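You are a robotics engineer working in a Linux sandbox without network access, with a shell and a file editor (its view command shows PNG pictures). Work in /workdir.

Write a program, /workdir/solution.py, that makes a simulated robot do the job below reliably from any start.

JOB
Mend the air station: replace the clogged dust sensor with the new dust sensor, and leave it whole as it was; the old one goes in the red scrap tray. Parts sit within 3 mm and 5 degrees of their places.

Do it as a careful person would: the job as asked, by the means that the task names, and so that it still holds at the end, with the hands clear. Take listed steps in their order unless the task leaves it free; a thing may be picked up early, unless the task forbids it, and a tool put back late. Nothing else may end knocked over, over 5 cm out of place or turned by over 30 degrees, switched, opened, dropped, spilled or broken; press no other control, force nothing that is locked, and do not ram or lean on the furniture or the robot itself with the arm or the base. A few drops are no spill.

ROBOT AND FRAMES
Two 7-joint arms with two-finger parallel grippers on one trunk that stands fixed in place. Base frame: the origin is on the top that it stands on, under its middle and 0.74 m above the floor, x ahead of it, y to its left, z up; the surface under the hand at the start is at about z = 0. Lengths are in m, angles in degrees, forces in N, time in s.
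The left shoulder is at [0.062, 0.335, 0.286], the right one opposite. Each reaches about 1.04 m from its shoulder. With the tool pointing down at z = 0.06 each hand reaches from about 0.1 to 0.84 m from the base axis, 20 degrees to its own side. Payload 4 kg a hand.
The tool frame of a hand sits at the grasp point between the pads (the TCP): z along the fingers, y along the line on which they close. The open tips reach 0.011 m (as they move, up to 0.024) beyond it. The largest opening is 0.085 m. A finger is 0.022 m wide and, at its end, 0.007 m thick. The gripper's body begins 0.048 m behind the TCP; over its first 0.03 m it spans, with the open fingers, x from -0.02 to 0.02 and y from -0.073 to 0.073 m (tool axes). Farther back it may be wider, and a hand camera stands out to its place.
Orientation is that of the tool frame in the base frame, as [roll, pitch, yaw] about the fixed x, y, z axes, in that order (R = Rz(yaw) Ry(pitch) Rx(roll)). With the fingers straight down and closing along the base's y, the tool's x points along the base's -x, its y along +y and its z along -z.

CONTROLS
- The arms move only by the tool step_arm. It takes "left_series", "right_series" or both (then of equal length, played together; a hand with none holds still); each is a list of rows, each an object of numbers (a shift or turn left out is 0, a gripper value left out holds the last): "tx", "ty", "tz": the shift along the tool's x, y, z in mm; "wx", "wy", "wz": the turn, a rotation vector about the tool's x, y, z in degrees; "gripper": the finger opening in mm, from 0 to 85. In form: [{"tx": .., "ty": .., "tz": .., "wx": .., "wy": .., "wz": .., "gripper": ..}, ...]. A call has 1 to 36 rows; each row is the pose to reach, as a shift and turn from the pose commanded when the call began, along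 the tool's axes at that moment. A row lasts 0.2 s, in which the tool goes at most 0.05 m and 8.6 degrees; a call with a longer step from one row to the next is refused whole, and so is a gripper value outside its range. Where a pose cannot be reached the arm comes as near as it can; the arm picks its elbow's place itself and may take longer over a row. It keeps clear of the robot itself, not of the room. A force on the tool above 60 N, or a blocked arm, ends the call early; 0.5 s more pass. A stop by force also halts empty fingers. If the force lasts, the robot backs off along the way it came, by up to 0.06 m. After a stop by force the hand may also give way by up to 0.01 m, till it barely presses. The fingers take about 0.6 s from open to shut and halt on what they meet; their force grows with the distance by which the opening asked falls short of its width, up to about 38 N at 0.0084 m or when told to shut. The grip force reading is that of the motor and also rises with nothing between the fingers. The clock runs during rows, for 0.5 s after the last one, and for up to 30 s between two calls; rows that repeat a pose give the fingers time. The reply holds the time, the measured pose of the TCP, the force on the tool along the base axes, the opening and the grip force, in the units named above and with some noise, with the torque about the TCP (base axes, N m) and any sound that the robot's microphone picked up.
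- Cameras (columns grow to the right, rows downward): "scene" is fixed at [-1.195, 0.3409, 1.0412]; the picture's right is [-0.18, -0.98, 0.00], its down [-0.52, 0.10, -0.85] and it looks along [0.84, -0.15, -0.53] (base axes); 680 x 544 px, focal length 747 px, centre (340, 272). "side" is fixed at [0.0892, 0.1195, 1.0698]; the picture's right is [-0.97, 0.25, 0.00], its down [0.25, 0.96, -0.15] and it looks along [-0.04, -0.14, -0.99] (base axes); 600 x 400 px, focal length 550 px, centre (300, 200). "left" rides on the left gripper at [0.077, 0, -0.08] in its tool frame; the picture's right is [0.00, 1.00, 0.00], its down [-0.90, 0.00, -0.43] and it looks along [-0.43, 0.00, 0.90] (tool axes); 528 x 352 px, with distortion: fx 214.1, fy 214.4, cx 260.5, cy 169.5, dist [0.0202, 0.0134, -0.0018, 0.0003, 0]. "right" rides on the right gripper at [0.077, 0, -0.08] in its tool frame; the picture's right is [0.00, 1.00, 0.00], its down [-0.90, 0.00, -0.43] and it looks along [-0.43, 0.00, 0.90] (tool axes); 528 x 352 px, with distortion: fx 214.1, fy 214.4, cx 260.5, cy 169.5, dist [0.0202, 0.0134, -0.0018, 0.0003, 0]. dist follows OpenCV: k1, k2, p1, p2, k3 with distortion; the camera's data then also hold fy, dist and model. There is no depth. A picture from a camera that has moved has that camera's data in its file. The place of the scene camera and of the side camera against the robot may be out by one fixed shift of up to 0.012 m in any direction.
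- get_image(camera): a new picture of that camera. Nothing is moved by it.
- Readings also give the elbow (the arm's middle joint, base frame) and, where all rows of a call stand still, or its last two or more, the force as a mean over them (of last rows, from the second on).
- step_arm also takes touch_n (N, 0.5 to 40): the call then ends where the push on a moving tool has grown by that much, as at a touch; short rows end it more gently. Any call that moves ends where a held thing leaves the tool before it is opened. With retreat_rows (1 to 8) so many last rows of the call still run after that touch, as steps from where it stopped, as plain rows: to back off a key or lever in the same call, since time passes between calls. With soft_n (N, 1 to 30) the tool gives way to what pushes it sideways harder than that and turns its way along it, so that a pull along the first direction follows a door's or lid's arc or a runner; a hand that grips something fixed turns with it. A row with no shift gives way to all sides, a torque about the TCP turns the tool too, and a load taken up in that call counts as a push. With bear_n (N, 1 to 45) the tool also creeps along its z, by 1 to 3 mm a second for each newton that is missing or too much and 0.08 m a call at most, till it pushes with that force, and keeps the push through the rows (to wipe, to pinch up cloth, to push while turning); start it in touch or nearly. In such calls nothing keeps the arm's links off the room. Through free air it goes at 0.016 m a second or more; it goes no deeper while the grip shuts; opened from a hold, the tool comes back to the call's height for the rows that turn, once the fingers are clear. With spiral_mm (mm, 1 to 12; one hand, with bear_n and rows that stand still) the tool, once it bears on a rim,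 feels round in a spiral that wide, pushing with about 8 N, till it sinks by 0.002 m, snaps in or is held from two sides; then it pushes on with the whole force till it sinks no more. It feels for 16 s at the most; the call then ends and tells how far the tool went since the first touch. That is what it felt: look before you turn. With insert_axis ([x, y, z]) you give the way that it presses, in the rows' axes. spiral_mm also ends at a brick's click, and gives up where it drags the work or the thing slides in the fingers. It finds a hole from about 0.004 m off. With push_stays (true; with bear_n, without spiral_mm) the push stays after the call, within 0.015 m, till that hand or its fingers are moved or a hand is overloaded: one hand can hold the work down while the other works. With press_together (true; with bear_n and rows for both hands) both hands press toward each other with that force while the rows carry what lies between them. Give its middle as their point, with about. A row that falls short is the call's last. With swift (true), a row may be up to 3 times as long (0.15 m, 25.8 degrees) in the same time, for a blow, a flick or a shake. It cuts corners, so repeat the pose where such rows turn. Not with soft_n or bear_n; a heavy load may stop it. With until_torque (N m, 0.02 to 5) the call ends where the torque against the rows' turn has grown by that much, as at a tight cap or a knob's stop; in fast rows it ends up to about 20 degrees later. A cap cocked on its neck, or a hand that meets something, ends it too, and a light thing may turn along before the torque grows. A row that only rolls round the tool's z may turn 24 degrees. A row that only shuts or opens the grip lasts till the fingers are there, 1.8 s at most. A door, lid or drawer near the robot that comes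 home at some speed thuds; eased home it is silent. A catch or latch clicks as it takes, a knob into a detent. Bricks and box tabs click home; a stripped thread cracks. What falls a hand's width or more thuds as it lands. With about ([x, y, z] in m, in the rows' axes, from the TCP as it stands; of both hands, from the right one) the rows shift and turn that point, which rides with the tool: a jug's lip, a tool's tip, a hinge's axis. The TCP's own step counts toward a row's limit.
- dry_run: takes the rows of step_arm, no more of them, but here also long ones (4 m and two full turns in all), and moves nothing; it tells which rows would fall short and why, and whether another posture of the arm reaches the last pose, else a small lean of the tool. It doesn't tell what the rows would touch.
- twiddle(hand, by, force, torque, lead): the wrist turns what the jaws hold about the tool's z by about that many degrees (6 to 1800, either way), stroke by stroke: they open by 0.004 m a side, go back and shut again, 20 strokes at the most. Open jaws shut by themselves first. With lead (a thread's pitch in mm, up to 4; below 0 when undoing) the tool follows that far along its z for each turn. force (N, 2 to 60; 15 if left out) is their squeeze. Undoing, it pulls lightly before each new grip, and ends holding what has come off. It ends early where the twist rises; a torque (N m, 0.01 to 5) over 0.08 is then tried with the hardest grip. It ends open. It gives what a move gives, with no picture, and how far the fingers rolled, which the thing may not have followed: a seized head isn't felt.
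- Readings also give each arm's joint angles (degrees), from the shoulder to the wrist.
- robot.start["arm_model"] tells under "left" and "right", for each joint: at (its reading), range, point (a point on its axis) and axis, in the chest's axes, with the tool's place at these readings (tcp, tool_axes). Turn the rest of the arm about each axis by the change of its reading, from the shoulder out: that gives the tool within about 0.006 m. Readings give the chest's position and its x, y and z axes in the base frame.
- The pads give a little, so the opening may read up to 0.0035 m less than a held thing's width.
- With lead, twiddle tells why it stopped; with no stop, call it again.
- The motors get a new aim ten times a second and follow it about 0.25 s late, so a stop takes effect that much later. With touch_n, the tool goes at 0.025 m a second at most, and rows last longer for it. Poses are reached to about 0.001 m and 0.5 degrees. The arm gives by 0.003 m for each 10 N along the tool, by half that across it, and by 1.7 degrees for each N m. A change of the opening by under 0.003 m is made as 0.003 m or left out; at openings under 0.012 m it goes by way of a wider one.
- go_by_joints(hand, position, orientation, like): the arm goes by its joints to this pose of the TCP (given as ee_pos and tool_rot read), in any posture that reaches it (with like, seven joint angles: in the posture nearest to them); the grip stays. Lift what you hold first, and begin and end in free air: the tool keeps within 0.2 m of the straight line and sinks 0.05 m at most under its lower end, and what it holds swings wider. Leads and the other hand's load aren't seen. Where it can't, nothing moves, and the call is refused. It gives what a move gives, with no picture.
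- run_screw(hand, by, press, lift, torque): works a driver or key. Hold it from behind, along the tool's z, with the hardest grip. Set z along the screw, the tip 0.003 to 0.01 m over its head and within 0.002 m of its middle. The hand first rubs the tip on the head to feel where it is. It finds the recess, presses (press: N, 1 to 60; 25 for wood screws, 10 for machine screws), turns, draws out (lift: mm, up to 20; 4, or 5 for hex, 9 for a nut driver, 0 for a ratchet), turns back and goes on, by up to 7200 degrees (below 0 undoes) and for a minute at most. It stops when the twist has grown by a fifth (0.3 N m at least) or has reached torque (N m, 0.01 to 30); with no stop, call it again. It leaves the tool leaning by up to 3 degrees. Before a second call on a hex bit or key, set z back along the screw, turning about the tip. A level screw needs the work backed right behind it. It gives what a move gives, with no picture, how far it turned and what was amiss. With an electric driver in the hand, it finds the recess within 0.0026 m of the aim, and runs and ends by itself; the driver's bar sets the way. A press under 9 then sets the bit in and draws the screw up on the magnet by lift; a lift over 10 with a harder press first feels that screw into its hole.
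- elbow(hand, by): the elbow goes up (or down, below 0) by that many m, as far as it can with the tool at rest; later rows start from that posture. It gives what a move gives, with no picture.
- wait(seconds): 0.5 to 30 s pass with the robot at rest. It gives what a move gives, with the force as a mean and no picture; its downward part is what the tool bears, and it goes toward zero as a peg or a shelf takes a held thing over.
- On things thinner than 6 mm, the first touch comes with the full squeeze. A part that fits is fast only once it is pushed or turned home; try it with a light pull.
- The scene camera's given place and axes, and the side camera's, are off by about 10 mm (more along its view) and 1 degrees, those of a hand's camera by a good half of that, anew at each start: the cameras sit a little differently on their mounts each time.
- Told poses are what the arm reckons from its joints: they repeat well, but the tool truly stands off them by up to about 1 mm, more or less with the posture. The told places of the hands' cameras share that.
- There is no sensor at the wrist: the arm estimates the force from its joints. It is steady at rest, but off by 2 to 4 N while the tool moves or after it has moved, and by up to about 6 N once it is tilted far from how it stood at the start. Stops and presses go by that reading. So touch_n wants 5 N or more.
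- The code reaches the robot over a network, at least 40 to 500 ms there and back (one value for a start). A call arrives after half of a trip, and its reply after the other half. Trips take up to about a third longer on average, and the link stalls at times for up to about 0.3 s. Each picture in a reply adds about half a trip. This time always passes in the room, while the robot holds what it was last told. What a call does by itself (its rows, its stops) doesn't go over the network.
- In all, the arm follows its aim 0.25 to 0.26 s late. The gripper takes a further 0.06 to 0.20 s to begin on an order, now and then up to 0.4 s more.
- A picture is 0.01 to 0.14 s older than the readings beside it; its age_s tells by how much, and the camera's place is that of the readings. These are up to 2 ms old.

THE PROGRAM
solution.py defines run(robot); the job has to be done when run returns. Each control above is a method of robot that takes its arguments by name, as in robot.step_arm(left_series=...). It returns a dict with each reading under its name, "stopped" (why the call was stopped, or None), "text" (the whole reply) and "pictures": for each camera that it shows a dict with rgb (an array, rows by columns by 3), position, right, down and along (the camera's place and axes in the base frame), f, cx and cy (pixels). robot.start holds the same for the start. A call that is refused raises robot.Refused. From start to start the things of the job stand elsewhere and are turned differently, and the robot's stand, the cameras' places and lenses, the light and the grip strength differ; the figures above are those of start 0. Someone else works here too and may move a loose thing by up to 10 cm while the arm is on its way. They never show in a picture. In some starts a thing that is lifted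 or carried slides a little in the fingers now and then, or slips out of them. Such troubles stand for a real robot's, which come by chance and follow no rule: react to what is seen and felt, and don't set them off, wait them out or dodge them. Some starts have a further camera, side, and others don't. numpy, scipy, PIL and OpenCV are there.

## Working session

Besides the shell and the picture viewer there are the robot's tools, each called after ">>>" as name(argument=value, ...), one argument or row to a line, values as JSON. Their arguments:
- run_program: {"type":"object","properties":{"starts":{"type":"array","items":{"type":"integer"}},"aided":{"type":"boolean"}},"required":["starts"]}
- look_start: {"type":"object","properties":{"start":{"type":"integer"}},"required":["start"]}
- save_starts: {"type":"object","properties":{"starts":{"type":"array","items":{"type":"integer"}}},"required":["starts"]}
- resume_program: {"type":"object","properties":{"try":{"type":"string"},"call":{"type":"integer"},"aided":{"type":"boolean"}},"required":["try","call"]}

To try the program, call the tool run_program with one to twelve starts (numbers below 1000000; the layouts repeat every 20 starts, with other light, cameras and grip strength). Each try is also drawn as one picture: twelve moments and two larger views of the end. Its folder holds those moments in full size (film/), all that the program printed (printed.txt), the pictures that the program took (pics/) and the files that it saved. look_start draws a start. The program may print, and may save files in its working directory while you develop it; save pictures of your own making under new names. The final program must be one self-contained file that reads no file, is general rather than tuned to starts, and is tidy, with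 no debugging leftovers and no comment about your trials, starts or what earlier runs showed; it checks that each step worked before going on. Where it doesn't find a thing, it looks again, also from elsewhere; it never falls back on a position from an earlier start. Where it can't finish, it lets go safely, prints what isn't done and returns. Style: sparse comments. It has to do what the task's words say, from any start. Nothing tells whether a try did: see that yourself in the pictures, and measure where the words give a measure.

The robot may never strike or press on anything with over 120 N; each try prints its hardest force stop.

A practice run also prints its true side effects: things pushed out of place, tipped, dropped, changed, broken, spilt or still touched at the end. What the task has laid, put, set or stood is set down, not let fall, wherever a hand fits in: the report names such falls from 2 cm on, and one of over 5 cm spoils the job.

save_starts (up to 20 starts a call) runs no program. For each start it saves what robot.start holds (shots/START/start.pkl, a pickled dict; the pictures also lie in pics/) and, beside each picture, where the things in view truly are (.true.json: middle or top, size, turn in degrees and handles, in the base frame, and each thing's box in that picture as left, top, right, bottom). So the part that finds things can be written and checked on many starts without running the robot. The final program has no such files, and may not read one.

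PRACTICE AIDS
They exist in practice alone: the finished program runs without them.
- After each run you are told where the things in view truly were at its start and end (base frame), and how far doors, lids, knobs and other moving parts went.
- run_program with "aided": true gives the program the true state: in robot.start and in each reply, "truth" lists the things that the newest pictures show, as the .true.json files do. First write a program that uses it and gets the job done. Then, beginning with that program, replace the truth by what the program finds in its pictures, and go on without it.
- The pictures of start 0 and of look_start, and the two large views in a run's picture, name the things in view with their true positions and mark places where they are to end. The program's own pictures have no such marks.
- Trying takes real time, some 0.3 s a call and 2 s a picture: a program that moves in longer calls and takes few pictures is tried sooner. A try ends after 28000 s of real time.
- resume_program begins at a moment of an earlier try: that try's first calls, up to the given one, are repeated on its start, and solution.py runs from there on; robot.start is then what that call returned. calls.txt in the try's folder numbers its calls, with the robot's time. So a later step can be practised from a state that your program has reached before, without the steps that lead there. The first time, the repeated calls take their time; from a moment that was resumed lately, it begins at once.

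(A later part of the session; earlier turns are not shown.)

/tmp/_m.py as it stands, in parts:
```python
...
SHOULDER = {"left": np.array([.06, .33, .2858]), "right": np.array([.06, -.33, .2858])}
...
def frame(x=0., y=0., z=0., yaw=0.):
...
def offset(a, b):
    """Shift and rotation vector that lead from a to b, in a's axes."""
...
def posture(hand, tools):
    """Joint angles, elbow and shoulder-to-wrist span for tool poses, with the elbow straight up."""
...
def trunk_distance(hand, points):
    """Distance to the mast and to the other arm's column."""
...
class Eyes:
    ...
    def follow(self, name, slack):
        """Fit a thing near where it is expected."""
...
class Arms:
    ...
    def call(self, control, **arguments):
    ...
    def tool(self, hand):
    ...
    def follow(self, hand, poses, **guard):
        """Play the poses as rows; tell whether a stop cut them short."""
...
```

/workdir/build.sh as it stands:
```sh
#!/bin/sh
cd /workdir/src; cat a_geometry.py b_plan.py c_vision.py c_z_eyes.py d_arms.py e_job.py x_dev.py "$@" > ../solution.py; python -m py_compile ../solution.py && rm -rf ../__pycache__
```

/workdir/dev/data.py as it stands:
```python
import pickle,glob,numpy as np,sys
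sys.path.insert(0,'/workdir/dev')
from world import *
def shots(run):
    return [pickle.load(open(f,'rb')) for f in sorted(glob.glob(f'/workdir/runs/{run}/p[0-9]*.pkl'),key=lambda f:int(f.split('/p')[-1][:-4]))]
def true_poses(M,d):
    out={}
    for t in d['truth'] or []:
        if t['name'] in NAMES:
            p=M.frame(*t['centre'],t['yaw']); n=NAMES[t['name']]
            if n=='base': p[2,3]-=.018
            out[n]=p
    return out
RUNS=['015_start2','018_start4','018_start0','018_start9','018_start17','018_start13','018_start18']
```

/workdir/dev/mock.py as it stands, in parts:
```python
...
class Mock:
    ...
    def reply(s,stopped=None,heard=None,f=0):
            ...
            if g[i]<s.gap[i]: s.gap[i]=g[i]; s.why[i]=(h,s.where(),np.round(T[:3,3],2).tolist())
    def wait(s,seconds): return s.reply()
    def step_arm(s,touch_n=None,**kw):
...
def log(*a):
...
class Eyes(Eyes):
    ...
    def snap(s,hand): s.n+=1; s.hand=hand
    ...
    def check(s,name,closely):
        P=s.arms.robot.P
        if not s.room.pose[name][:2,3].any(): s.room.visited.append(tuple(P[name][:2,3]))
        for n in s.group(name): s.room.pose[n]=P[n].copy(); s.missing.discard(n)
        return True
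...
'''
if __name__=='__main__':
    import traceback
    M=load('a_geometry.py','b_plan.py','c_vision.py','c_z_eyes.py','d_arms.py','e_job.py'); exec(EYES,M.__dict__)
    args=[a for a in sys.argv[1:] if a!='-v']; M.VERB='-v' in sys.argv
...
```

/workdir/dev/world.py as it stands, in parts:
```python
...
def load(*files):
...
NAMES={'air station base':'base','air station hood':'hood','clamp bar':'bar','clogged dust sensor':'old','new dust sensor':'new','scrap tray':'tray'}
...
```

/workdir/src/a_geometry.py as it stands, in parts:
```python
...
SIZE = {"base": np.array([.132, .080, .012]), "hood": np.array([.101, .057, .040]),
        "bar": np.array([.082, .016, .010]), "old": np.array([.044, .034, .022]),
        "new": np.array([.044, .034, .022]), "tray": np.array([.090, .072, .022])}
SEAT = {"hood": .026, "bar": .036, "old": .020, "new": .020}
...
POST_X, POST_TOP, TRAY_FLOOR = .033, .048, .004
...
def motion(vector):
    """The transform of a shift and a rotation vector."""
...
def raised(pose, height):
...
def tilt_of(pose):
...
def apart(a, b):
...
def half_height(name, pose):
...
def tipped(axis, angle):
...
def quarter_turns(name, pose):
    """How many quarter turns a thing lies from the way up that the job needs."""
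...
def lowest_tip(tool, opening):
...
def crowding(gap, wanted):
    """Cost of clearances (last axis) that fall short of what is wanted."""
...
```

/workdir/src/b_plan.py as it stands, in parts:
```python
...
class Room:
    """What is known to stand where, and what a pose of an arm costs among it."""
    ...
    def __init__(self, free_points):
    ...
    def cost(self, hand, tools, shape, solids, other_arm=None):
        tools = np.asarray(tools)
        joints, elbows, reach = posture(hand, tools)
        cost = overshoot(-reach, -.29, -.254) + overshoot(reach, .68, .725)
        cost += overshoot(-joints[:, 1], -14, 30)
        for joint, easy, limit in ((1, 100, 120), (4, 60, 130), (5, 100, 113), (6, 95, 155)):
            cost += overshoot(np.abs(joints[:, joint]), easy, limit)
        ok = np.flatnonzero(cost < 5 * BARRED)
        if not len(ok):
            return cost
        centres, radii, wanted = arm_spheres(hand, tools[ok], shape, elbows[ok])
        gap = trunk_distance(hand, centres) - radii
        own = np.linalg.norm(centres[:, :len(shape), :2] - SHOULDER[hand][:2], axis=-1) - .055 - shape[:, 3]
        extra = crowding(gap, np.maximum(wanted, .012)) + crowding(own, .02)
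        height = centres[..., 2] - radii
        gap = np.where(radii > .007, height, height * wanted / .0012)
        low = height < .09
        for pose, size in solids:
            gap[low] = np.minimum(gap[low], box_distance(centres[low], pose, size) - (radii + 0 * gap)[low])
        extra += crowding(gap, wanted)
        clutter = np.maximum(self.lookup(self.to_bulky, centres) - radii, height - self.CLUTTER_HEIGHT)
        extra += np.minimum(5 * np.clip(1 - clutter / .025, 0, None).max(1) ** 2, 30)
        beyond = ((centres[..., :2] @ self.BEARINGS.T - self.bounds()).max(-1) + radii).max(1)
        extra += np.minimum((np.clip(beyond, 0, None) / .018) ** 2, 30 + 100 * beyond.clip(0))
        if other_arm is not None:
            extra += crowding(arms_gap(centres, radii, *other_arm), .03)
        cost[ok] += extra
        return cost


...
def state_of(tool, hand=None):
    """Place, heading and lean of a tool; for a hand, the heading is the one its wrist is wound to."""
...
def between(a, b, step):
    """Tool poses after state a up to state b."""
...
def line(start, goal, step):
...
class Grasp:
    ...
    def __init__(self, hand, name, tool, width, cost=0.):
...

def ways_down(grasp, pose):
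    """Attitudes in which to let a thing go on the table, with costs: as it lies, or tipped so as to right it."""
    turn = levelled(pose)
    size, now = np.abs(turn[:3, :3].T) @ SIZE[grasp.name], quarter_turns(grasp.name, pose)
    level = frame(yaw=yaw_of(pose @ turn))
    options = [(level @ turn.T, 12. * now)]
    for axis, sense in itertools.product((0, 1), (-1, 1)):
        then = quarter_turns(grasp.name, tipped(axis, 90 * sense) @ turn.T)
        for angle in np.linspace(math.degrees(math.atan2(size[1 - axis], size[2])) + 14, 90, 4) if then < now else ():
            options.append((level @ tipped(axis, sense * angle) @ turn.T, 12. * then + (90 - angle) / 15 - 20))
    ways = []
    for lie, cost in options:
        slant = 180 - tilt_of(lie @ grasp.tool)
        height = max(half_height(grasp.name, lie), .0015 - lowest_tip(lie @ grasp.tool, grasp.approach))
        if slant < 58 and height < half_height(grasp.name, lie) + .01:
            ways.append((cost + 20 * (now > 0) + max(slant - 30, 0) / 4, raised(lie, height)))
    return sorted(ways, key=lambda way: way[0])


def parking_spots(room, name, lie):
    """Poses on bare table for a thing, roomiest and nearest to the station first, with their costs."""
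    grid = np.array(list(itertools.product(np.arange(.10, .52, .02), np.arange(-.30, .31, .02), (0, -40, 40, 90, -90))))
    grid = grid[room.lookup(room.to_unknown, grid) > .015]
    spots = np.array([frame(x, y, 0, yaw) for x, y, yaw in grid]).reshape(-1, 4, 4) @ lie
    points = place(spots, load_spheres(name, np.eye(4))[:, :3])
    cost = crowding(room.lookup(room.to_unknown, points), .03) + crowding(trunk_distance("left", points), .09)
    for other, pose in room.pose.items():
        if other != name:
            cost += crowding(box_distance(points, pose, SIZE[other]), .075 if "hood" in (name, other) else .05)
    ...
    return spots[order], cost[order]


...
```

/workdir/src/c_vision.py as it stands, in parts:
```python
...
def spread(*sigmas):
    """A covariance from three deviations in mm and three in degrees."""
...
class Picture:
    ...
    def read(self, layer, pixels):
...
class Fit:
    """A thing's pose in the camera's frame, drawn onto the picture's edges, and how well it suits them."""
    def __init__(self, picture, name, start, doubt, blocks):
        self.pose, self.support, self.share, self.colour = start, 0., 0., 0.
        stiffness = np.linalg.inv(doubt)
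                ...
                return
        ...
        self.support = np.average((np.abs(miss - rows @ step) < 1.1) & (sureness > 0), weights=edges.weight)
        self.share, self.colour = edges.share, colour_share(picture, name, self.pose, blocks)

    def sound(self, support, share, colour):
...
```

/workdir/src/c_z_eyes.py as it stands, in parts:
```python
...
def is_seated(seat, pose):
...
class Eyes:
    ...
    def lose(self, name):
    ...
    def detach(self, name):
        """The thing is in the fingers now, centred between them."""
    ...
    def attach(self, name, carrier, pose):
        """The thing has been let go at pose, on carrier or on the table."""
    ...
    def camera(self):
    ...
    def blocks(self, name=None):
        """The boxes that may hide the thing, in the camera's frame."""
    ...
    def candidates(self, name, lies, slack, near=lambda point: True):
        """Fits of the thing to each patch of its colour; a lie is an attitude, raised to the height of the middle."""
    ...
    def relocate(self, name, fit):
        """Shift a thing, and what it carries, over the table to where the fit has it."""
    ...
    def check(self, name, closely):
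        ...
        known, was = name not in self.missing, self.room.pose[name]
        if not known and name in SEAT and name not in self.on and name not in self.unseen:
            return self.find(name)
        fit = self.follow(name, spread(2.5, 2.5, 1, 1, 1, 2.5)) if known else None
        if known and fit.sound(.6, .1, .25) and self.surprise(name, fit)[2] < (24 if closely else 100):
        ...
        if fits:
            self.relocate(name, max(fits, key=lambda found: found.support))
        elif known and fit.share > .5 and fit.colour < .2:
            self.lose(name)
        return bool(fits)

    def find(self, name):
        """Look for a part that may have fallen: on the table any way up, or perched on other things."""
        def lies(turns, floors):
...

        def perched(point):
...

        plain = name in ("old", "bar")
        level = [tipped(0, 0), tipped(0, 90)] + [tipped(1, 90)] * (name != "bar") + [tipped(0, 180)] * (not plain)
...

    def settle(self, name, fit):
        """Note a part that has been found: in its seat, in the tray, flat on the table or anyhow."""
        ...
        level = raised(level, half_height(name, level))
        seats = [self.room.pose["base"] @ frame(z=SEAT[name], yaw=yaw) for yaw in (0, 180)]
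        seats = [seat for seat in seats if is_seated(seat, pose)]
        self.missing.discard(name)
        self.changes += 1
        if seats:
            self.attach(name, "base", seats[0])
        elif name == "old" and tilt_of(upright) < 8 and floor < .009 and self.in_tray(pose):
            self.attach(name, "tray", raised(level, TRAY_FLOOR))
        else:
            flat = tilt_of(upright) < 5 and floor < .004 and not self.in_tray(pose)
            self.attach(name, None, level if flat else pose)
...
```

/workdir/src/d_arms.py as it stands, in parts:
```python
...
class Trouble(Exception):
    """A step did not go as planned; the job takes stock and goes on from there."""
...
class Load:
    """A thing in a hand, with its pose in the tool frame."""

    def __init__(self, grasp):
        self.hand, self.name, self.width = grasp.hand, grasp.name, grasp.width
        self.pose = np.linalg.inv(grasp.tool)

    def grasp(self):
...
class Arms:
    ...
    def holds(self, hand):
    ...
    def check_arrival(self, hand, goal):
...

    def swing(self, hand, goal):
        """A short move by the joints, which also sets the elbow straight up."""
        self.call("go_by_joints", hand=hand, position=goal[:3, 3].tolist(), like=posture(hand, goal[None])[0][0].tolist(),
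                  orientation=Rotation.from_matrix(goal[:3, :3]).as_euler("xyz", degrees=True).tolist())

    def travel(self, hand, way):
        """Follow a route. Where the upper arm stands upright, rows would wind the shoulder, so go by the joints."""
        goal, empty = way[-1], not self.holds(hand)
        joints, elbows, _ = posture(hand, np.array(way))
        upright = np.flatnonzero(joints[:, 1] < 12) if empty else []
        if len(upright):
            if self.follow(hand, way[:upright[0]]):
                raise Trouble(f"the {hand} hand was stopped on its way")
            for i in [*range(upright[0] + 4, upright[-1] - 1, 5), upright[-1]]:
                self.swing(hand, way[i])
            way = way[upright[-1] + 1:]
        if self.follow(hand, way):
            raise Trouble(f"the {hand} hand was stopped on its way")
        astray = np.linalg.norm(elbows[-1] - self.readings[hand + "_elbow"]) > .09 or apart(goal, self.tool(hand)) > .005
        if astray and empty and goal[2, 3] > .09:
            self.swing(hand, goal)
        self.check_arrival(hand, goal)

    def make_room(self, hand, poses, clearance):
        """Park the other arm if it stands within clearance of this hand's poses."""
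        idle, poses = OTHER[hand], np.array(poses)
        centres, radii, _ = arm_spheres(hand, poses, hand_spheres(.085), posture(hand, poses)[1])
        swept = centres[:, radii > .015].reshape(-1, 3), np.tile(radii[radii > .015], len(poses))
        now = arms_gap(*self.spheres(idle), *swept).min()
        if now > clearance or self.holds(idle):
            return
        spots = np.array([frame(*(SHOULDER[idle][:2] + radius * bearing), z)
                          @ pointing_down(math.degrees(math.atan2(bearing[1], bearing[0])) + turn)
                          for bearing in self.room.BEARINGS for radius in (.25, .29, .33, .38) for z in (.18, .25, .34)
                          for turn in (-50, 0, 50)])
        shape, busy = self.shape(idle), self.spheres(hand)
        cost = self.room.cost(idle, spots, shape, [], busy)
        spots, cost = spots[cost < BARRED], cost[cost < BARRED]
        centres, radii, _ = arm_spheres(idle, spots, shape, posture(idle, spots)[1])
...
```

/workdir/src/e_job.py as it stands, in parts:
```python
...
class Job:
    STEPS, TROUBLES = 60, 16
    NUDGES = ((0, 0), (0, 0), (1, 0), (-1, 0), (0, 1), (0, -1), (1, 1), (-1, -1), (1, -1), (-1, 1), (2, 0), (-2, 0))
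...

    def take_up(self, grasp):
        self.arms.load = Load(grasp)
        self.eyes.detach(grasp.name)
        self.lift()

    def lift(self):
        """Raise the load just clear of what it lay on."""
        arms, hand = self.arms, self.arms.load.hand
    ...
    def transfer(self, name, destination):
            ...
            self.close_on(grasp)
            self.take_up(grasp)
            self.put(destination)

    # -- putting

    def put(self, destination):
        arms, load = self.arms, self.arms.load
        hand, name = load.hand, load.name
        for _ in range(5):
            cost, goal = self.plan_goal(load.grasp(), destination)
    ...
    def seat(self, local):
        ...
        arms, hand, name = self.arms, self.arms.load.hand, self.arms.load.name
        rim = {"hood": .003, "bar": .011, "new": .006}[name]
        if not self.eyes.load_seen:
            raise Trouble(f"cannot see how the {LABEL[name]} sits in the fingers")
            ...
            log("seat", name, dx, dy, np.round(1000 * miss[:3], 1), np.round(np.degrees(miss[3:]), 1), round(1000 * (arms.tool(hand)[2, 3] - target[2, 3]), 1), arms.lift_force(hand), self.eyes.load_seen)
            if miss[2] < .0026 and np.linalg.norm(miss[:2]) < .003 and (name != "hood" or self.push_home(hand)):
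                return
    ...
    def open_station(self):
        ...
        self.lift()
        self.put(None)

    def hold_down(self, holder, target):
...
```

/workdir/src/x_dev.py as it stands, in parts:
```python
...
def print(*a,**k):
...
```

View /workdir/runs/020_start100/film.png

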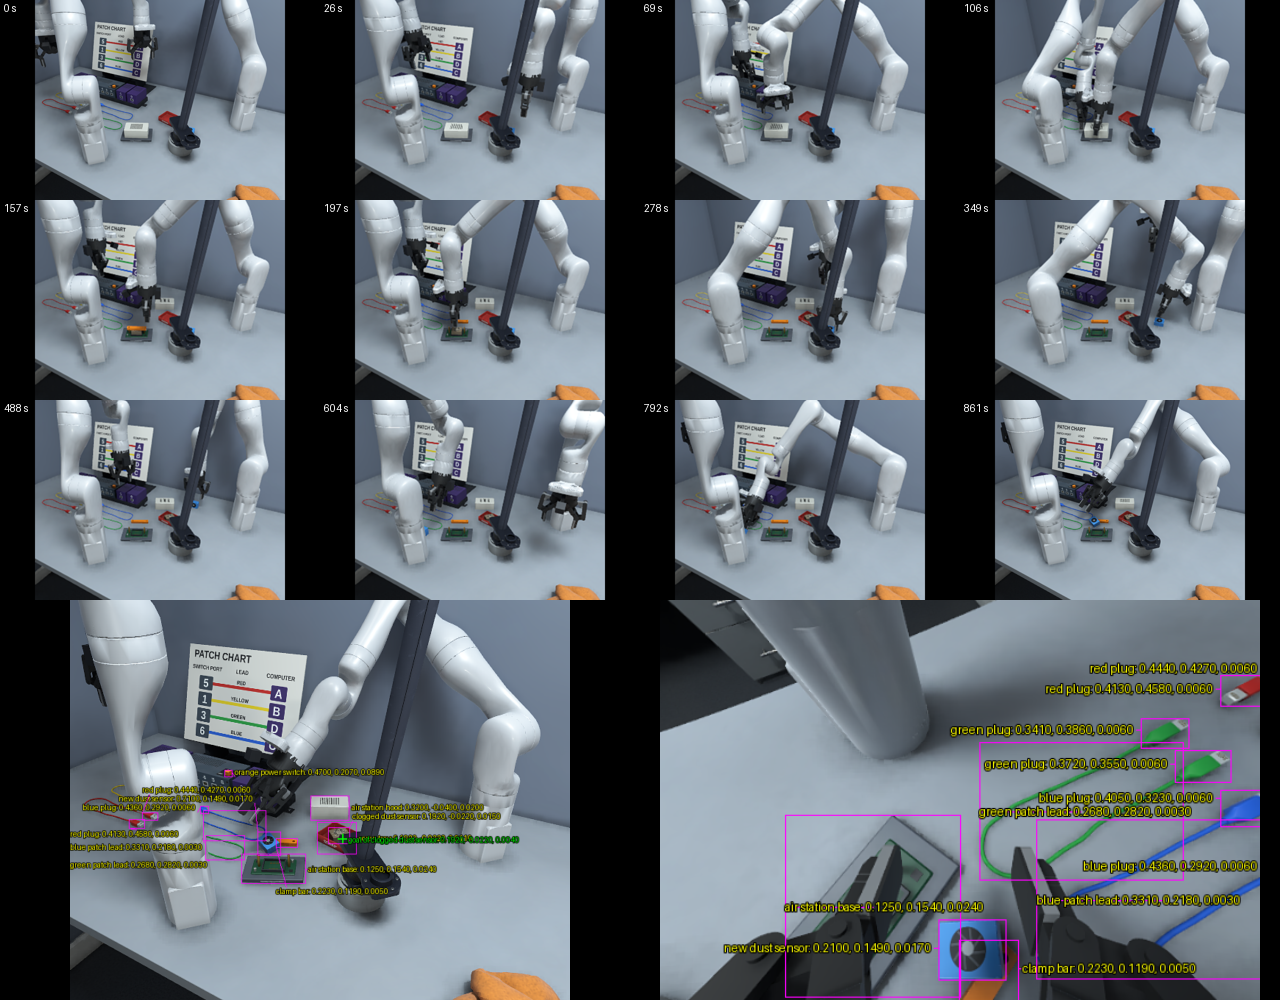

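```bash
cd /workdir; cat > /tmp/probe.py <<'E'


def run(robot):
    room=Room([[0,0,0]]); A=Arms(robot,room); h='right'
    goal=frame(.1925,.1825,.1054); goal[:3,:3]=Rotation.from_euler('xyz',[-174.2,-47.2,102.4],degrees=True).as_matrix()
    way=between(state_of(A.tool(h),h),state_of(goal,h),.02)
    def show(tag):
        q,e,r=posture(h,A.tool(h)[None]); el=np.array(A.readings[h+'_elbow'])
        print(tag,np.round(A.readings[h+'_joint angles']).astype(int),np.round(q[0]).astype(int),'dev %.3f dz %.3f'%(np.linalg.norm(e[0]-el),e[0,2]-el[2]),'mast %.3f'%(trunk_distance(h,el+np.linspace(0,1,9)[:,None]*(SHOULDER[h]-el)).min()-.05),A.last['time'] if hasattr(A,'last') else '')
        return np.linalg.norm(e[0]-el)
    show('start')
    for i in range(0,len(way),3):
        A.follow(h,way[i:i+3])
        if show(i)>.1:
            t=A.tool(h); r=A.call('elbow',hand=h,by=.2); show('elbow'); print(np.round(offset(t,A.tool(h)),4),r['stopped'])
E
./build.sh /tmp/probe.py
```

```text
(no output)
```

>>> resume_program(
  try="020_start100",
  call=374,
  aided=true,
)

```text
start 100: the program ran to its end; ended at 876 s after 10 calls; force stops 0; side effects: none; picture: runs/021_start100/film.png
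truly, at the start (base frame, m): air station base middle [0.125, 0.154, 0.024], turned -109.0 degrees; new dust sensor middle [0.074, -0.073, 0.011], turned 53.0 degrees; air station hood middle [0.125, 0.154, 0.032], turned -109.0 degrees; red scrap tray top [0.192, -0.022, 0.004], turned -148.0 degrees; orange power switch middle [0.47, 0.207, 0.089], slid to 0.0 (shut 0.0, open 0.016); red plug middle [0.413, 0.458, 0.006], turned 135.0 degrees; red plug middle [0.444, 0.427, 0.006], turned 135.0 degrees; yellow plug middle [0.476, 0.394, 0.006], turned 135.0 degrees; green plug middle [0.341, 0.386, 0.006], turned -45.0 degrees; green plug middle [0.372, 0.355, 0.006], turned -45.0 degrees; yellow plug middle [0.507, 0.363, 0.006], turned 135.0 degrees; blue plug middle [0.405, 0.323, 0.006], turned -45.0 degrees; blue plug middle [0.436, 0.292, 0.006], turned -45.0 degrees; blue patch lead middle [0.331, 0.218, 0.003]; scrap tray middle [0.192, -0.022, 0.011], turned -148.0 degrees; patch chart middle [0.674, 0.125, 0.187], turned -135.0 degrees
truly, at the end (base frame, m): air station base middle [0.125, 0.154, 0.024], turned -109.0 degrees; new dust sensor middle [0.09, -0.169, 0.011], turned 75.0 degrees; clamp bar middle [0.22, 0.121, 0.005], turned -109.0 degrees; air station hood middle [0.32, -0.04, 0.02], turned -109.0 degrees; clogged dust sensor middle [0.192, -0.022, 0.015], turned -87.0 degrees; red scrap tray top [0.192, -0.022, 0.004], turned -148.0 degrees; green patch lead middle [0.268, 0.282, 0.003]; blue patch lead middle [0.331, 0.218, 0.003]; scrap tray middle [0.192, -0.022, 0.011], turned -148.0 degrees; green plug middle [0.372, 0.355, 0.006], turned -45.0 degrees; green plug middle [0.341, 0.386, 0.006], turned -45.0 degrees; blue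 plug middle [0.405, 0.323, 0.006], turned -45.0 degrees; orange power switch middle [0.47, 0.207, 0.089], slid to 0.0 (shut 0.0, open 0.016); blue plug middle [0.436, 0.292, 0.006], turned -45.0 degrees; red plug middle [0.413, 0.458, 0.006], turned 135.0 degrees; red plug middle [0.444, 0.427, 0.006], turned 135.0 degrees
truly, parts that move: orange power switch slides from 0 (shut) to 16 (open) mm: 0 at the start, 0 to 0 on the way, 0 at the end
start [ 84  48   7  83 -26  62 -45] [ 81  49   0  83 -20  60 -49] dev 0.016 dz 0.001 mast 0.130 
0 [ 79  44   2  91 -25  51 -28] [ 78  44   0  91 -24  51 -29] dev 0.001 dz -0.000 mast 0.162 854.6
3 [ 71  41  -5  98 -26  40  -9] [ 74  41   0  98 -31  42  -6] dev 0.022 dz 0.000 mast 0.196 856.1
6 [ 62  39 -12 104 -29  30  11] [ 71  38   0 105 -42  34  22] dev 0.045 dz 0.003 mast 0.224 857.7
9 [ 50  40 -25 110 -30  20  30] [ 67  37   0 111 -59  30  55] dev 0.086 dz 0.012 mast 0.249 859.2
12 [ 36  44 -39 115 -25   8  47] [ 63  36   0 116 -80  30  94] dev 0.141 dz 0.033 mast 0.266 860.8
elbow [ 48  38 -20 115 -68  19  86] [ 62  36   0 116 -79  30  93] dev 0.069 dz 0.008 mast 0.252 863.6
[ 0.0002  0.0001 -0.0005  0.0009 -0.001   0.0021] None
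15 [ 22  53 -55 119 -68  -6 112] [ 58  37   0 120  82 -34 -50] dev 0.218 dz 0.078 mast 0.272 865.2
elbow [ 25  50 -49 119  18  -2  25] [ 58  37   0 120  81 -34 -50] dev 0.187 dz 0.057 mast 0.272 870.1
[-0.0003 -0.0001  0.0001 -0.0005  0.0007  0.0026] None
18 [ 21  52 -50 121  25  -8  31] [ 55  39   0 122  73 -39 -30] dev 0.201 dz 0.066 mast 0.272 871.4
elbow [ 50  40  -6 122  73 -36 -28] [ 55  39   0 122  74 -40 -30] dev 0.027 dz 0.001 mast 0.248 875.3
[ 0.0001  0.0001 -0.0001  0.0017  0.      0.    ] None
```

```bash
cd /workdir; cat > /tmp/t3.py <<'E'
import sys,os; sys.path.insert(0,'/workdir/dev')
from data import *
from scipy.spatial.transform import Rotation
M=load('a_geometry.py')
for r in sorted(os.listdir('runs')):
    if r[:3] not in sys.argv[1:]: continue
    out=[]; q6=[]
    for i,d in enumerate(shots(r),1):
        R=d['readings']
        for h in M.HANDS:
            T=M.frame(*R[h+'_ee_pos']); T[:3,:3]=Rotation.from_euler('xyz',R[h+'_tool_rot'],degrees=True).as_matrix()
            q,e,_=M.posture(h,T[None]); dev=np.linalg.norm(e[0]-R[h+'_elbow'])
            if h==d['hand'] and i>2:
                q6.append(abs(q[0,5]))
                if dev>.04: out.append((i,h[0],round(float(dev),2),int(q[0,1]),int(q[0,4]),int(q[0,5])))
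    print(r,'q6min',int(min(q6)),out)
E
python /tmp/t3.py 019 020
```

```text
019_start18 q6min 21 [(22, 'r', 0.06, 29, -6, 46), (23, 'r', 0.06, 34, -5, 45), (24, 'r', 0.05, 32, -4, 42), (25, 'r', 0.05, 36, -3, 46), (26, 'r', 0.05, 35, -3, 46), (27, 'r', 0.12, 30, 0, 35), (28, 'r', 0.12, 32, 0, 36)]
019_start2 q6min 24 [(7, 'r', 0.04, 44, -6, 70), (9, 'r', 0.04, 52, -10, 75), (14, 'r', 0.07, 39, 0, 42), (15, 'r', 0.07, 43, 0, 47), (16, 'r', 0.07, 43, 0, 47), (22, 'r', 0.06, 15, 0, 26), (23, 'r', 0.07, 22, 0, 24), (28, 'r', 0.06, 39, 0, 44), (29, 'r', 0.06, 43, 0, 48)]
020_start100 q6min 15 [(6, 'r', 0.05, 26, 0, 64), (9, 'r', 0.05, 33, 4, 30), (34, 'l', 0.04, 42, 12, 59), (35, 'l', 0.04, 45, 11, 62), (36, 'l', 0.04, 43, 10, 65), (39, 'l', 0.08, 44, -43, -52), (40, 'l', 0.09, 46, -39, -48), (41, 'l', 0.09, 46, -39, -47), (49, 'r', 0.08, 42, 47, 48), (50, 'r', 0.08, 42, 43, 49), (51, 'r', 0.08, 41, 43, 50), (53, 'l', 0.1, 31, -84, -19), (54, 'l', 0.06, 37, 79, 16), (55, 'l', 0.07, 37, 10, 51), (56, 'l', 0.08, 39, 9, 55), (57, 'l', 0.07, 38, 9, 56), (61, 'r', 0.08, 40, 42, 42), (62, 'r', 0.08, 39, 42, 44), (63, 'r', 0.08, 39, 42, 44), (66, 'r', 0.08, 40, 45, 44), (67, 'r', 0.08, 40, 44, 45), (68, 'r', 0.12, 38, 3, -28), (69, 'r', 0.1, 42, 2, -17), (70, 'r', 0.09, 42, 4, -17), (74, 'r', 0.07, 53, -62, 51), (75, 'r', 0.09, 55, -65, 53), (76, 'r', 0.1, 56, -66, 53)]
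020_start103 q6min 22 [(5, 'l', 0.06, 26, 17, 44), (8, 'l', 0.04, 30, 4, 48), (9, 'l', 0.05, 34, 3, 52), (10, 'l', 0.04, 35, 4, 51), (12, 'r', 0.05, 24, -1, 74), (13, 'r', 0.07, 22, 0, 32), (14, 'r', 0.07, 27, 0, 34), (15, 'r', 0.06, 21, 0, 22), (16, 'r', 0.06, 21, 0, 23), (17, 'r', 0.06, 21, 0, 24), (25, 'l', 0.05, 39, 0, 44), (26, 'l', 0.05, 43, 0, 49), (27, 'l', 0.06, 43, 0, 49), (28, 'l', 0.05, 34, 0, 39), (29, 'l', 0.05, 38, 0, 43), (32, 'l', 0.04, 35, 1, 31), (33, 'l', 0.04, 29, 1, 39), (46, 'r', 0.07, 26, 0, 54)]
020_start105 q6min 28 [(12, 'r', 0.09, 32, 0, 46), (13, 'r', 0.09, 35, 0, 47), (14, 'r', 0.08, 28, 0, 28), (15, 'r', 0.08, 30, 0, 31), (16, 'r', 0.08, 30, 0, 31), (17, 'r', 0.09, 33, 0, 43), (18, 'r', 0.09, 36, 0, 44), (19, 'r', 0.1, 28, 0, 30), (20, 'r', 0.1, 29, 1, 32), (21, 'r', 0.1, 29, 2, 33), (24, 'r', 0.07, 36, -8, 50), (25, 'r', 0.07, 39, -7, 52), (26, 'r', 0.08, 43, -8, 46), (27, 'r', 0.08, 39, -7, 52), (28, 'r', 0.07, 27, 0, 29), (29, 'r', 0.07, 30, 0, 31), (30, 'r', 0.08, 34, 0, 41), (31, 'r', 0.08, 37, 0, 44), (32, 'r', 0.08, 39, 0, 40), (33, 'r', 0.08, 34, 0, 46), (34, 'r', 0.05, 46, 0, 55), (35, 'r', 0.05, 49, 0, 57), (36, 'r', 0.05, 33, 0, 42), (37, 'r', 0.05, 36, 0, 45), (38, 'r', 0.05, 40, 0, 39), (39, 'r', 0.05, 36, 0, 44), (40, 'r', 0.08, 19, 0, 49), (41, 'r', 0.07, 30, 0, 57)]
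020_start109 q6min 28 [(13, 'r', 0.07, 42, -14, 59), (16, 'r', 0.06, 39, 0, 53), (17, 'r', 0.06, 43, 0, 56), (18, 'r', 0.06, 36, 0, 39), (19, 'r', 0.06, 39, 0, 42), (20, 'r', 0.06, 39, 0, 42), (21, 'r', 0.06, 40, 0, 51), (22, 'r', 0.06, 44, 0, 54), (28, 'r', 0.06, 41, 0, 50), (29, 'r', 0.06, 44, 0, 54), (30, 'r', 0.06, 48, 0, 50), (31, 'r', 0.06, 44, 0, 55), (32, 'r', 0.05, 48, 0, 48), (33, 'r', 0.05, 44, 0, 54), (34, 'r', 0.05, 36, 0, 40), (35, 'r', 0.05, 39, 0, 43), (36, 'r', 0.05, 41, 0, 49), (37, 'r', 0.06, 44, 0, 53), (38, 'r', 0.06, 47, 0, 50), (39, 'r', 0.05, 43, 0, 56), (42, 'r', 0.06, 41, 0, 51), (43, 'r', 0.05, 44, 0, 55), (44, 'r', 0.05, 48, 0, 49), (45, 'r', 0.05, 44, 0, 54), (46, 'r', 0.07, 18, 0, 49), (47, 'r', 0.08, 39, 0, 65)]
020_start111 q6min 14 [(7, 'r', 0.04, 15, 16, 41), (9, 'r', 0.04, 21, 14, 34), (10, 'r', 0.05, 34, 13, 43), (11, 'r', 0.05, 36, 13, 45), (12, 'r', 0.05, 35, 12, 45), (13, 'r', 0.05, 13, 0, 29), (14, 'r', 0.05, 16, 0, 30), (15, 'r', 0.06, 26, 0, 25), (16, 'r', 0.06, 29, 0, 30), (17, 'r', 0.06, 29, 0, 29), (18, 'r', 0.05, 16, 0, 26), (19, 'r', 0.06, 18, 0, 26), (20, 'r', 0.05, 26, 0, 27), (21, 'r', 0.06, 26, -2, 29), (22, 'r', 0.06, 25, -2, 31), (23, 'r', 0.08, 32, 0, 37), (24, 'r', 0.08, 35, 0, 39), (25, 'r', 0.06, 16, 0, 24), (26, 'r', 0.06, 18, -1, 26), (27, 'r', 0.05, 27, 0, 14), (28, 'r', 0.06, 18, 0, 25), (29, 'r', 0.07, 25, 0, 27), (30, 'r', 0.07, 29, 0, 30), (31, 'r', 0.06, 18, 0, 23), (32, 'r', 0.07, 19, 0, 24), (33, 'r', 0.06, 24, 0, 19), (34, 'r', 0.07, 15, 0, 29), (35, 'r', 0.08, 31, 0, 37), (36, 'r', 0.08, 34, 0, 39), (37, 'r', 0.06, 16, 0, 25), (38, 'r', 0.07, 17, 0, 26), (39, 'r', 0.06, 26, 0, 15), (40, 'r', 0.07, 18, 0, 25)]
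020_start113 q6min 16 [(5, 'l', 0.05, 30, 16, 48), (7, 'l', 0.05, 29, -31, 19), (17, 'l', 0.04, 30, 0, 39), (18, 'l', 0.04, 34, 0, 42), (19, 'l', 0.04, 45, 0, 51), (22, 'l', 0.11, 40, 0, 46), (23, 'l', 0.11, 41, 0, 46), (25, 'l', 0.04, 33, 0, 41), (26, 'l', 0.04, 38, 0, 34), (27, 'l', 0.04, 33, 0, 40), (28, 'l', 0.04, 38, 0, 34), (29, 'l', 0.04, 33, 0, 41), (30, 'l', 0.04, 38, 0, 43), (31, 'l', 0.04, 44, 0, 49), (32, 'l', 0.04, 30, 0, 37), (33, 'l', 0.05, 34, 0, 41), (34, 'l', 0.05, 37, 0, 38), (35, 'l', 0.05, 32, 0, 45), (36, 'l', 0.12, 29, 0, 35), (37, 'l', 0.11, 29, 0, 33), (38, 'l', 0.05, 29, 0, 38), (39, 'l', 0.05, 33, 0, 43), (40, 'l', 0.05, 39, 0, 36), (41, 'l', 0.05, 34, 0, 42), (42, 'l', 0.09, 46, 0, 72)]
020_start116 q6min 23 [(40, 'l', 0.06, 48, 0, 74), (41, 'l', 0.07, 22, 0, 50)]
020_start117 q6min 20 [(10, 'l', 0.05, 42, 8, 55), (11, 'l', 0.05, 45, 7, 59), (12, 'l', 0.04, 45, 7, 59), (20, 'l', 0.05, 31, 12, 37), (21, 'l', 0.05, 32, 9, 38), (22, 'l', 0.05, 31, 9, 40), (23, 'l', 0.08, 30, 12, 37), (24, 'l', 0.08, 32, 11, 38), (26, 'l', 0.04, 18, 8, 31), (28, 'l', 0.04, 18, 9, 30), (32, 'l', 0.04, 20, 11, 30), (33, 'l', 0.04, 25, 13, 26), (34, 'l', 0.04, 17, 9, 36), (35, 'l', 0.06, 40, 6, 53), (36, 'l', 0.06, 44, 6, 56), (38, 'l', 0.04, 19, 10, 33), (40, 'l', 0.04, 19, 10, 32), (41, 'l', 0.07, 20, 0, 50)]
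```

```bash
cd /workdir; python - <<'E'
p='src/c_vision.py'; s=open(p).read()
s=s.replace("self.pose, self.support, self.share, self.colour = start, 0., 0., 0.","self.pose, self.support, self.evidence, self.share, self.colour = start, 0., 0., 0., 0.")
s=s.replace("        self.share, self.colour = edges.share,","        self.evidence = (self.support - .5) * edges.weight.sum()\n        self.share, self.colour = edges.share,")
open(p,'w').write(s)

p='src/c_z_eyes.py'; s=open(p).read()
s=s.replace('''        if not known and name in SEAT and name not in self.on and name not in self.unseen:
            return self.find(name)
''','''        loose = name in SEAT and name not in self.on and name not in self.unseen
        if loose and not known:
            return self.find(name)
        if loose and closely and tilt_of(was) > 8 and self.find(name):
            return True
''')
s=s.replace('''            self.relocate(name, max(fits, key=lambda found: found.support))
        elif known and fit.share > .5 and fit.colour < .2:
            self.lose(name)
        return bool(fits)
''','''            self.relocate(name, max(fits, key=lambda found: found.support))
            return True
        if known and fit.share > .5 and fit.colour < .2:
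            self.lose(name)
        return loose and closely and self.find(name)
''')
a=s.index('        plain = name in ("old", "bar")'); b=s.index('    def settle(')
s=s[:a]+'''        level = [tipped(0, 0), tipped(0, 90), tipped(0, 180)] + [tipped(1, 90)] * (name != "bar")
        aslant = level + [tipped(axis, angle + flip) for axis in (0, 1) for angle in (20, 42, 66) for flip in (0, 180)]
        fits = self.candidates(name, lies(level, [0]), spread(6, 6, .7, .7, .7, 6))
        fits = [fit for fit in fits if fit.sound(.7, .45, .45)]
        if not any(fit.support > .8 and not perched((self.camera() @ fit.pose)[:3, 3]) for fit in fits):
            fits += self.candidates(name, lies(aslant, (.004, .02, .04)), spread(6, 6, 6, 8, 8, 6), perched)
        log("find", name, sorted([(round(f.support, 2), round(f.evidence), round(f.share, 2), round(f.colour, 2)) for f in fits])[::-1][:4])
        fits = [fit for fit in fits if fit.sound(.66, .45, .45)]
        if not fits:
            return False
        most = max(fit.support for fit in fits)
        best = max((fit for fit in fits if fit.support > most - .08), key=lambda fit: fit.evidence)
        twins = [Fit(self.picture, name, best.pose @ frame(yaw=yaw) @ tipped(0, roll), spread(2, 2, 2, 2, 2, 2), self.blocks(name))
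                 for yaw in (0, 180) for roll in (0, 180)]
        last = np.linalg.inv(self.camera()) @ self.room.pose[name]
        self.settle(name, max([best] + twins, key=lambda twin: twin.evidence - np.linalg.norm(offset(last, twin.pose)[3:])))
        return True

'''+s[b:]
s=s.replace('''        seats = [self.room.pose["base"] @ frame(z=SEAT[name], yaw=yaw) for yaw in (0, 180)]
        seats = [seat for seat in seats if is_seated(seat, pose)]
        self.missing.discard(name)
        self.changes += 1
''','''        seats = [self.room.pose["base"] @ frame(z=SEAT[name], yaw=yaw) @ tipped(0, roll)
                 for yaw in (0, 180) for roll in ((0, 180) if name == "bar" else (0,))]
        seats = [seat for seat in seats if is_seated(seat, pose)]
        moved = offset(self.room.pose[name], pose)
        self.changes += bool(seats) or np.linalg.norm(moved[:3]) > .008 or np.linalg.norm(moved[3:]) > .2
        self.missing.discard(name)
''')
s=s.replace('''            self.attach(name, "tray", raised(level, TRAY_FLOOR))
''','''            self.attach(name, "tray", raised(level, TRAY_FLOOR))
            self.changes += 1
''')
open(p,'w').write(s)

p='src/b_plan.py'; s=open(p).read()
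a=s.index('def ways_down('); b=s.index('def parking_spots(')
s=s[:a]+'''def ways_down(grasp, pose):
    """Attitudes in which to let a thing go on the table, with costs: on a face, or on an edge from which it tips there."""
    name, ways = grasp.name, []
    for k, sense in itertools.product(range(3), (-1, 1)):
        level = np.eye(4)
        level[:3, :3] = Rotation.align_vectors([[0, 0, 1]], [sense * pose[:3, k]])[0].as_matrix() @ pose[:3, :3]
        axis = np.cross((level @ grasp.tool)[:3, 2], [0, 0, -1]) + 1e-9
        axis = np.r_[0, 0, 0, axis / np.linalg.norm(axis)]
        for short in (0, 14, 28, 42) if quarter_turns(name, level) < quarter_turns(name, pose) else (0,):
            lie, further = (motion(axis * math.radians(angle)) @ level for angle in (short, short + 14 * (short > 0)))
            slant = 180 - tilt_of(lie @ grasp.tool)
            height = max(half_height(name, lie), .0015 - lowest_tip(lie @ grasp.tool, grasp.approach))
            if np.abs(further[2, :3] / SIZE[name]).argmax() == k and slant < 58 and height < half_height(name, lie) + .01:
                cost = 25 * quarter_turns(name, level) + short / 12 + max(slant - 30, 0) / 4
                ways.append((cost + np.linalg.norm(offset(pose, level)[3:]), raised(lie, height)))
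    return sorted(ways, key=lambda way: way[0])


'''+s[b:]
s=s.replace('''        extra = crowding(gap, np.maximum(wanted, .012)) + crowding(own, .02)
''','''        extra = crowding(gap, np.maximum(wanted, .012)) + crowding(gap[:, -6:], .11) + crowding(own, .02)
''')
open(p,'w').write(s)

p='src/d_arms.py'; s=open(p).read()
s=s.replace('''    def __init__(self, grasp):
        self.hand, self.name, self.width = grasp.hand, grasp.name, grasp.width
        self.pose = np.linalg.inv(grasp.tool)
''','''    def __init__(self, grasp, destination):
        self.hand, self.name, self.width = grasp.hand, grasp.name, grasp.width
        self.pose = np.linalg.inv(grasp.tool)
        self.destinations = [destination] * 2
''')
a=s.index('    def swing(self'); b=s.index('    def make_room(')
s=s[:a]+'''    def swing(self, hand, goal):
        """A short move by the joints, which also sets the elbow straight up; tell whether it was made."""
        try:
            self.call("go_by_joints", hand=hand, position=goal[:3, 3].tolist(), like=posture(hand, goal[None])[0][0].tolist(),
                      orientation=Rotation.from_matrix(goal[:3, :3]).as_euler("xyz", degrees=True).tolist())
        except Trouble:
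            return False
        return True

    def elbow_astray(self, hand):
        return np.linalg.norm(posture(hand, self.tool(hand)[None])[1][0] - self.readings[hand + "_elbow"])

    def travel(self, hand, way):
        """Follow a route in stretches, raising the elbow again where the arm lets it wander.

        Where the upper arm stands upright, rows would wind the shoulder, so an empty hand goes by the joints.
        """
        empty = not self.holds(hand)
        upright = [empty and lean < 12 and pose[2, 3] > .09 for lean, pose in zip(posture(hand, np.array(way))[0][:, 1], way)]
        done = 0
        while done < len(way):
            start, end = self.tool(hand), done + 1
            while (end < min(len(way), done + (5 if upright[done] else 14)) and upright[end] == upright[done]
                   and np.linalg.norm(offset(start, way[end])[3:]) < .6):
                end += 1
            if not (upright[done] and self.swing(hand, way[end - 1])) and self.follow(hand, way[done:end]):
                self.follow(hand, line(self.tool(hand), start, .02))
                self.call("elbow", hand=hand, by=.2)
                raise Trouble(f"the {hand} hand was stopped on its way")
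            pose, done = way[end - 1], end
            was = self.elbow_astray(hand)
            if self.elbow_astray(hand) > .055 or apart(pose, self.tool(hand)) > .005:
                if not (empty and pose[2, 3] > .09 and self.swing(hand, pose)):
                    self.call("elbow", hand=hand, by=.2)
                log("   elbow", hand, empty, round(was, 3), round(self.elbow_astray(hand), 3))
        self.check_arrival(hand, way[-1])

'''+s[b:]
open(p,'w').write(s)

p='src/e_job.py'; s=open(p).read()
s=s.replace('''    def take_up(self, grasp):
        self.arms.load = Load(grasp)
        self.eyes.detach(grasp.name)
        self.lift()

''','''    def take_up(self, grasp, destination):
        self.arms.load = Load(grasp, destination)
        self.eyes.detach(grasp.name)

''')
s=s.replace('''            self.take_up(grasp)
            self.put(destination)
''','''            self.take_up(grasp, destination)
''')
s=s.replace('''    def put(self, destination):
        arms, load = self.arms, self.arms.load
        hand, name = load.hand, load.name
''','''    def put(self):
        """Bring the load to where it is meant to go; after two failures, to a free spot on the table."""
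        load = self.arms.load
        hand, name = load.hand, load.name
        destination = load.destinations.pop() if load.destinations else None
        self.lift()
''')
s=s.replace('''        arms.load = Load(grasp)
        self.eyes.detach("hood")
        arms.make_room(puller, [arms.tool(puller), raised(arms.tool(puller), .1)], .16)
        self.lift()
        self.put(None)
''','''        self.take_up(grasp, None)
        arms.make_room(puller, [arms.tool(puller), raised(arms.tool(puller), .1)], .16)
''')
s=s.replace('''            self.put(None)
        elif missing:''','''            self.put()
        elif missing:''')
s=s.replace('''        rim = {"hood": .003, "bar": .011, "new": .006}[name]
''','''        rim, play = {"hood": (.003, .0032), "bar": (.011, .002), "new": (.006, .0019)}[name]
''')
s=s.replace("if miss[2] < .0026 and","if miss[2] < play and")
s=s.replace("STEPS, TROUBLES = 60, 16","STEPS, TROUBLES = 120, 24")
open(p,'w').write(s)

p='dev/mock.py'; s=open(p).read()
s=s.replace("    def wait(s,","    def elbow(s,hand,by): return s.reply()\n    def wait(s,")
s=s.replace("if not s.room.pose[name][:2,3].any(): s.room.visited.append(tuple(P[name][:2,3]))","if name in s.unseen: s.room.visited.append(tuple(P[name][:2,3]))")
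s=s.replace("s.missing.discard(n)","s.missing.discard(n); s.unseen.discard(n)")
open(p,'w').write(s)
E
cat > dev/t_find.py <<'E'
import sys,os,time,types; sys.path.insert(0,'/workdir/dev')
from data import *
M=load('a_geometry.py','b_plan.py','c_vision.py','c_z_eyes.py','d_arms.py')
class R:
    class Refused(Exception): pass
    def get_image(s,camera): return dict(s.d['readings'],pictures={camera:s.d['pic']})
def eyes_at(d):
    rob=R(); rob.d=d; rob.start=d['readings']; room=M.Room([[0,0,0]]); arms=M.Arms(rob,room); E=M.Eyes(arms,room)
    room.pose=dict(d['pose']); E.on=dict(d['on']); E.doubt=d['doubt'].copy(); E.mount=dict(d['mount']); E.missing=set(d['missing']); E.unseen=set()
    if d['load']: arms.load=types.SimpleNamespace(hand=d['load'][0],name=d['load'][1],width=d['load'][2],pose=d['load'][3].copy())
    E.snap(d['hand']); return E
def tru(d,n):
    return next((t for t in d['truth'] or [] if NAMES.get(t['name'])==n),None)
if __name__=='__main__':
    r,names=sys.argv[1],sys.argv[2].split(','); S=shots(r)
    for i in (map(int,sys.argv[3:]) if len(sys.argv)>3 else range(5,len(S)+1)):
        d=S[i-1]
        for n in names:
            if d['load'] and d['load'][1]==n: continue
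            E=eyes_at(d); L=[]; M.log=lambda *a: L.append(a); was=E.on.pop(n,None); E.missing.add(n); t=time.time()
            ok=E.find(n); T=tru(d,n); t=time.time()-t
            if ok:
                p=E.room.pose[n]; e=1000*(p[:3,3]-T['centre']) if T else np.full(3,999.)
                bad=np.abs(e).max()>3 or abs(M.tilt_of(p)-T.get('tilt',0))>6 and n not in('bar','old') or E.on.get(n)!=was
                if bad or len(sys.argv)>3: print(i,n,'BAD' if bad else 'ok',np.round(e,1),'tilt',round(M.tilt_of(p)),T and T.get('tilt'),E.on.get(n),was,[tuple(map(float,x)) for x in L[0][2][:2]],'%.1fs'%t)
            elif T and (len(sys.argv)>3 or 0): print(i,n,'not found',[tuple(map(float,x)) for x in L[0][2][:2]],'%.1fs'%t)
E
export OMP_NUM_THREADS=1 OPENBLAS_NUM_THREADS=1
python dev/t_find.py 020_start100 new 36 37 38 41 42 43 44 45 46 47 51 52 53 57 58 63 64 65 70 71 76 80 81; python dev/mock.py 0 3
```

```text
36 new ok [0.5 0.3 0. ] tilt 0 0 None None [(1.0, 28.0, 1.0, 1.0), (1.0, 28.0, 1.0, 1.0)] 0.4s
37 new ok [0.4 0.7 0. ] tilt 0 0 None None [(1.0, 48.0, 1.0, 0.85), (1.0, 48.0, 1.0, 0.85)] 0.3s
38 new ok [0.3 0.9 0. ] tilt 0 0 None None [(1.0, 48.0, 1.0, 0.86), (1.0, 48.0, 1.0, 0.86)] 0.4s
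41 new ok [0.5 0.9 0. ] tilt 90 90 None None [(0.92, 15.0, 1.0, 1.0), (0.92, 15.0, 1.0, 1.0)] 0.3s
42 new ok [1.3 0.1 0. ] tilt 90 90 None None [(0.96, 32.0, 1.0, 1.0), (0.96, 32.0, 1.0, 1.0)] 0.3s
43 new ok [1.3 0.2 0. ] tilt 90 90 None None [(0.96, 32.0, 1.0, 1.0), (0.96, 32.0, 1.0, 1.0)] 0.3s
44 new ok [ 1.2 -0.1  0. ] tilt 90 90 None None [(0.92, 29.0, 1.0, 0.92), (0.92, 29.0, 1.0, 0.91)] 0.3s
45 new ok [ 1.2 -0.4  0. ] tilt 90 90 None None [(0.96, 32.0, 1.0, 1.0), (0.96, 32.0, 1.0, 1.0)] 0.4s
46 new ok [ 0.8 -0.3  0. ] tilt 90 90 None None [(0.94, 31.0, 1.0, 0.96), (0.94, 31.0, 1.0, 0.96)] 0.3s
47 new ok [ 0.8 -0.5  0. ] tilt 90 90 None None [(0.92, 29.0, 1.0, 0.9), (0.91, 28.0, 1.0, 0.91)] 0.3s
51 new ok [0.4 0.1 0. ] tilt 180 180 None None [(0.86, 25.0, 1.0, 0.93), (0.86, 25.0, 1.0, 0.93)] 0.3s
52 new ok [0.2 0.2 0. ] tilt 180 180 None None [(1.0, 22.0, 1.0, 1.0), (1.0, 22.0, 1.0, 1.0)] 0.3s
53 new ok [-0.3  0.   0. ] tilt 180 180 None None [(1.0, 35.0, 1.0, 1.0), (0.99, 34.0, 1.0, 1.0)] 0.3s
57 new ok [-0.1  0.3  0. ] tilt 90 90 None None [(0.71, 20.0, 1.0, 1.0), (0.7, 20.0, 1.0, 1.0)] 0.4s
58 new ok [-0.7 -0.4  0. ] tilt 90 90 None None [(0.96, 16.0, 1.0, 0.96), (0.96, 16.0, 1.0, 0.95)] 0.3s
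63 new ok [ 1.  -0.3  0. ] tilt 180 180 None None [(1.0, 35.0, 1.0, 1.0), (1.0, 35.0, 1.0, 1.0)] 0.3s
64 new ok [0.2 0.1 0. ] tilt 180 180 None None [(1.0, 22.0, 1.0, 1.0), (1.0, 22.0, 1.0, 1.0)] 0.3s
65 new ok [0.1 0.  0. ] tilt 180 180 None None [(1.0, 22.0, 1.0, 0.88), (1.0, 22.0, 1.0, 0.88)] 0.3s
70 new ok [0.6 0.2 0. ] tilt 90 90 None None [(1.0, 20.0, 1.0, 1.0), (1.0, 20.0, 1.0, 1.0)] 0.2s
71 new ok [0.6 0.1 0. ] tilt 90 90 None None [(1.0, 18.0, 1.0, 1.0), (1.0, 18.0, 1.0, 1.0)] 0.3s
76 new ok [0.3 0.  0. ] tilt 0 0 None None [(0.99, 46.0, 0.91, 0.83), (0.99, 46.0, 0.9, 0.83)] 0.4s
80 new ok [ 0.5 -0.6  0. ] tilt 180 180 None None [(0.99, 34.0, 1.0, 0.68), (0.98, 29.0, 1.0, 0.68)] 0.3s
81 new ok [ 0.5 -0.1  0. ] tilt 180 180 None None [(1.0, 35.0, 1.0, 0.83), (1.0, 35.0, 1.0, 0.83)] 0.4s
The air station is mended.
0 cpu 15 t 323 calls 190 pics 50 env [0.033 0.091 0.093] top 0.071  [] ('new', 'hover<put')
Trouble: no free way for the holding hand.
Trouble: no free way for the holding hand.
The air station is mended.
3 cpu 36 t 318 calls 193 pics 51 env [0.068 0.165 0.113] top 0.061  [] 
```

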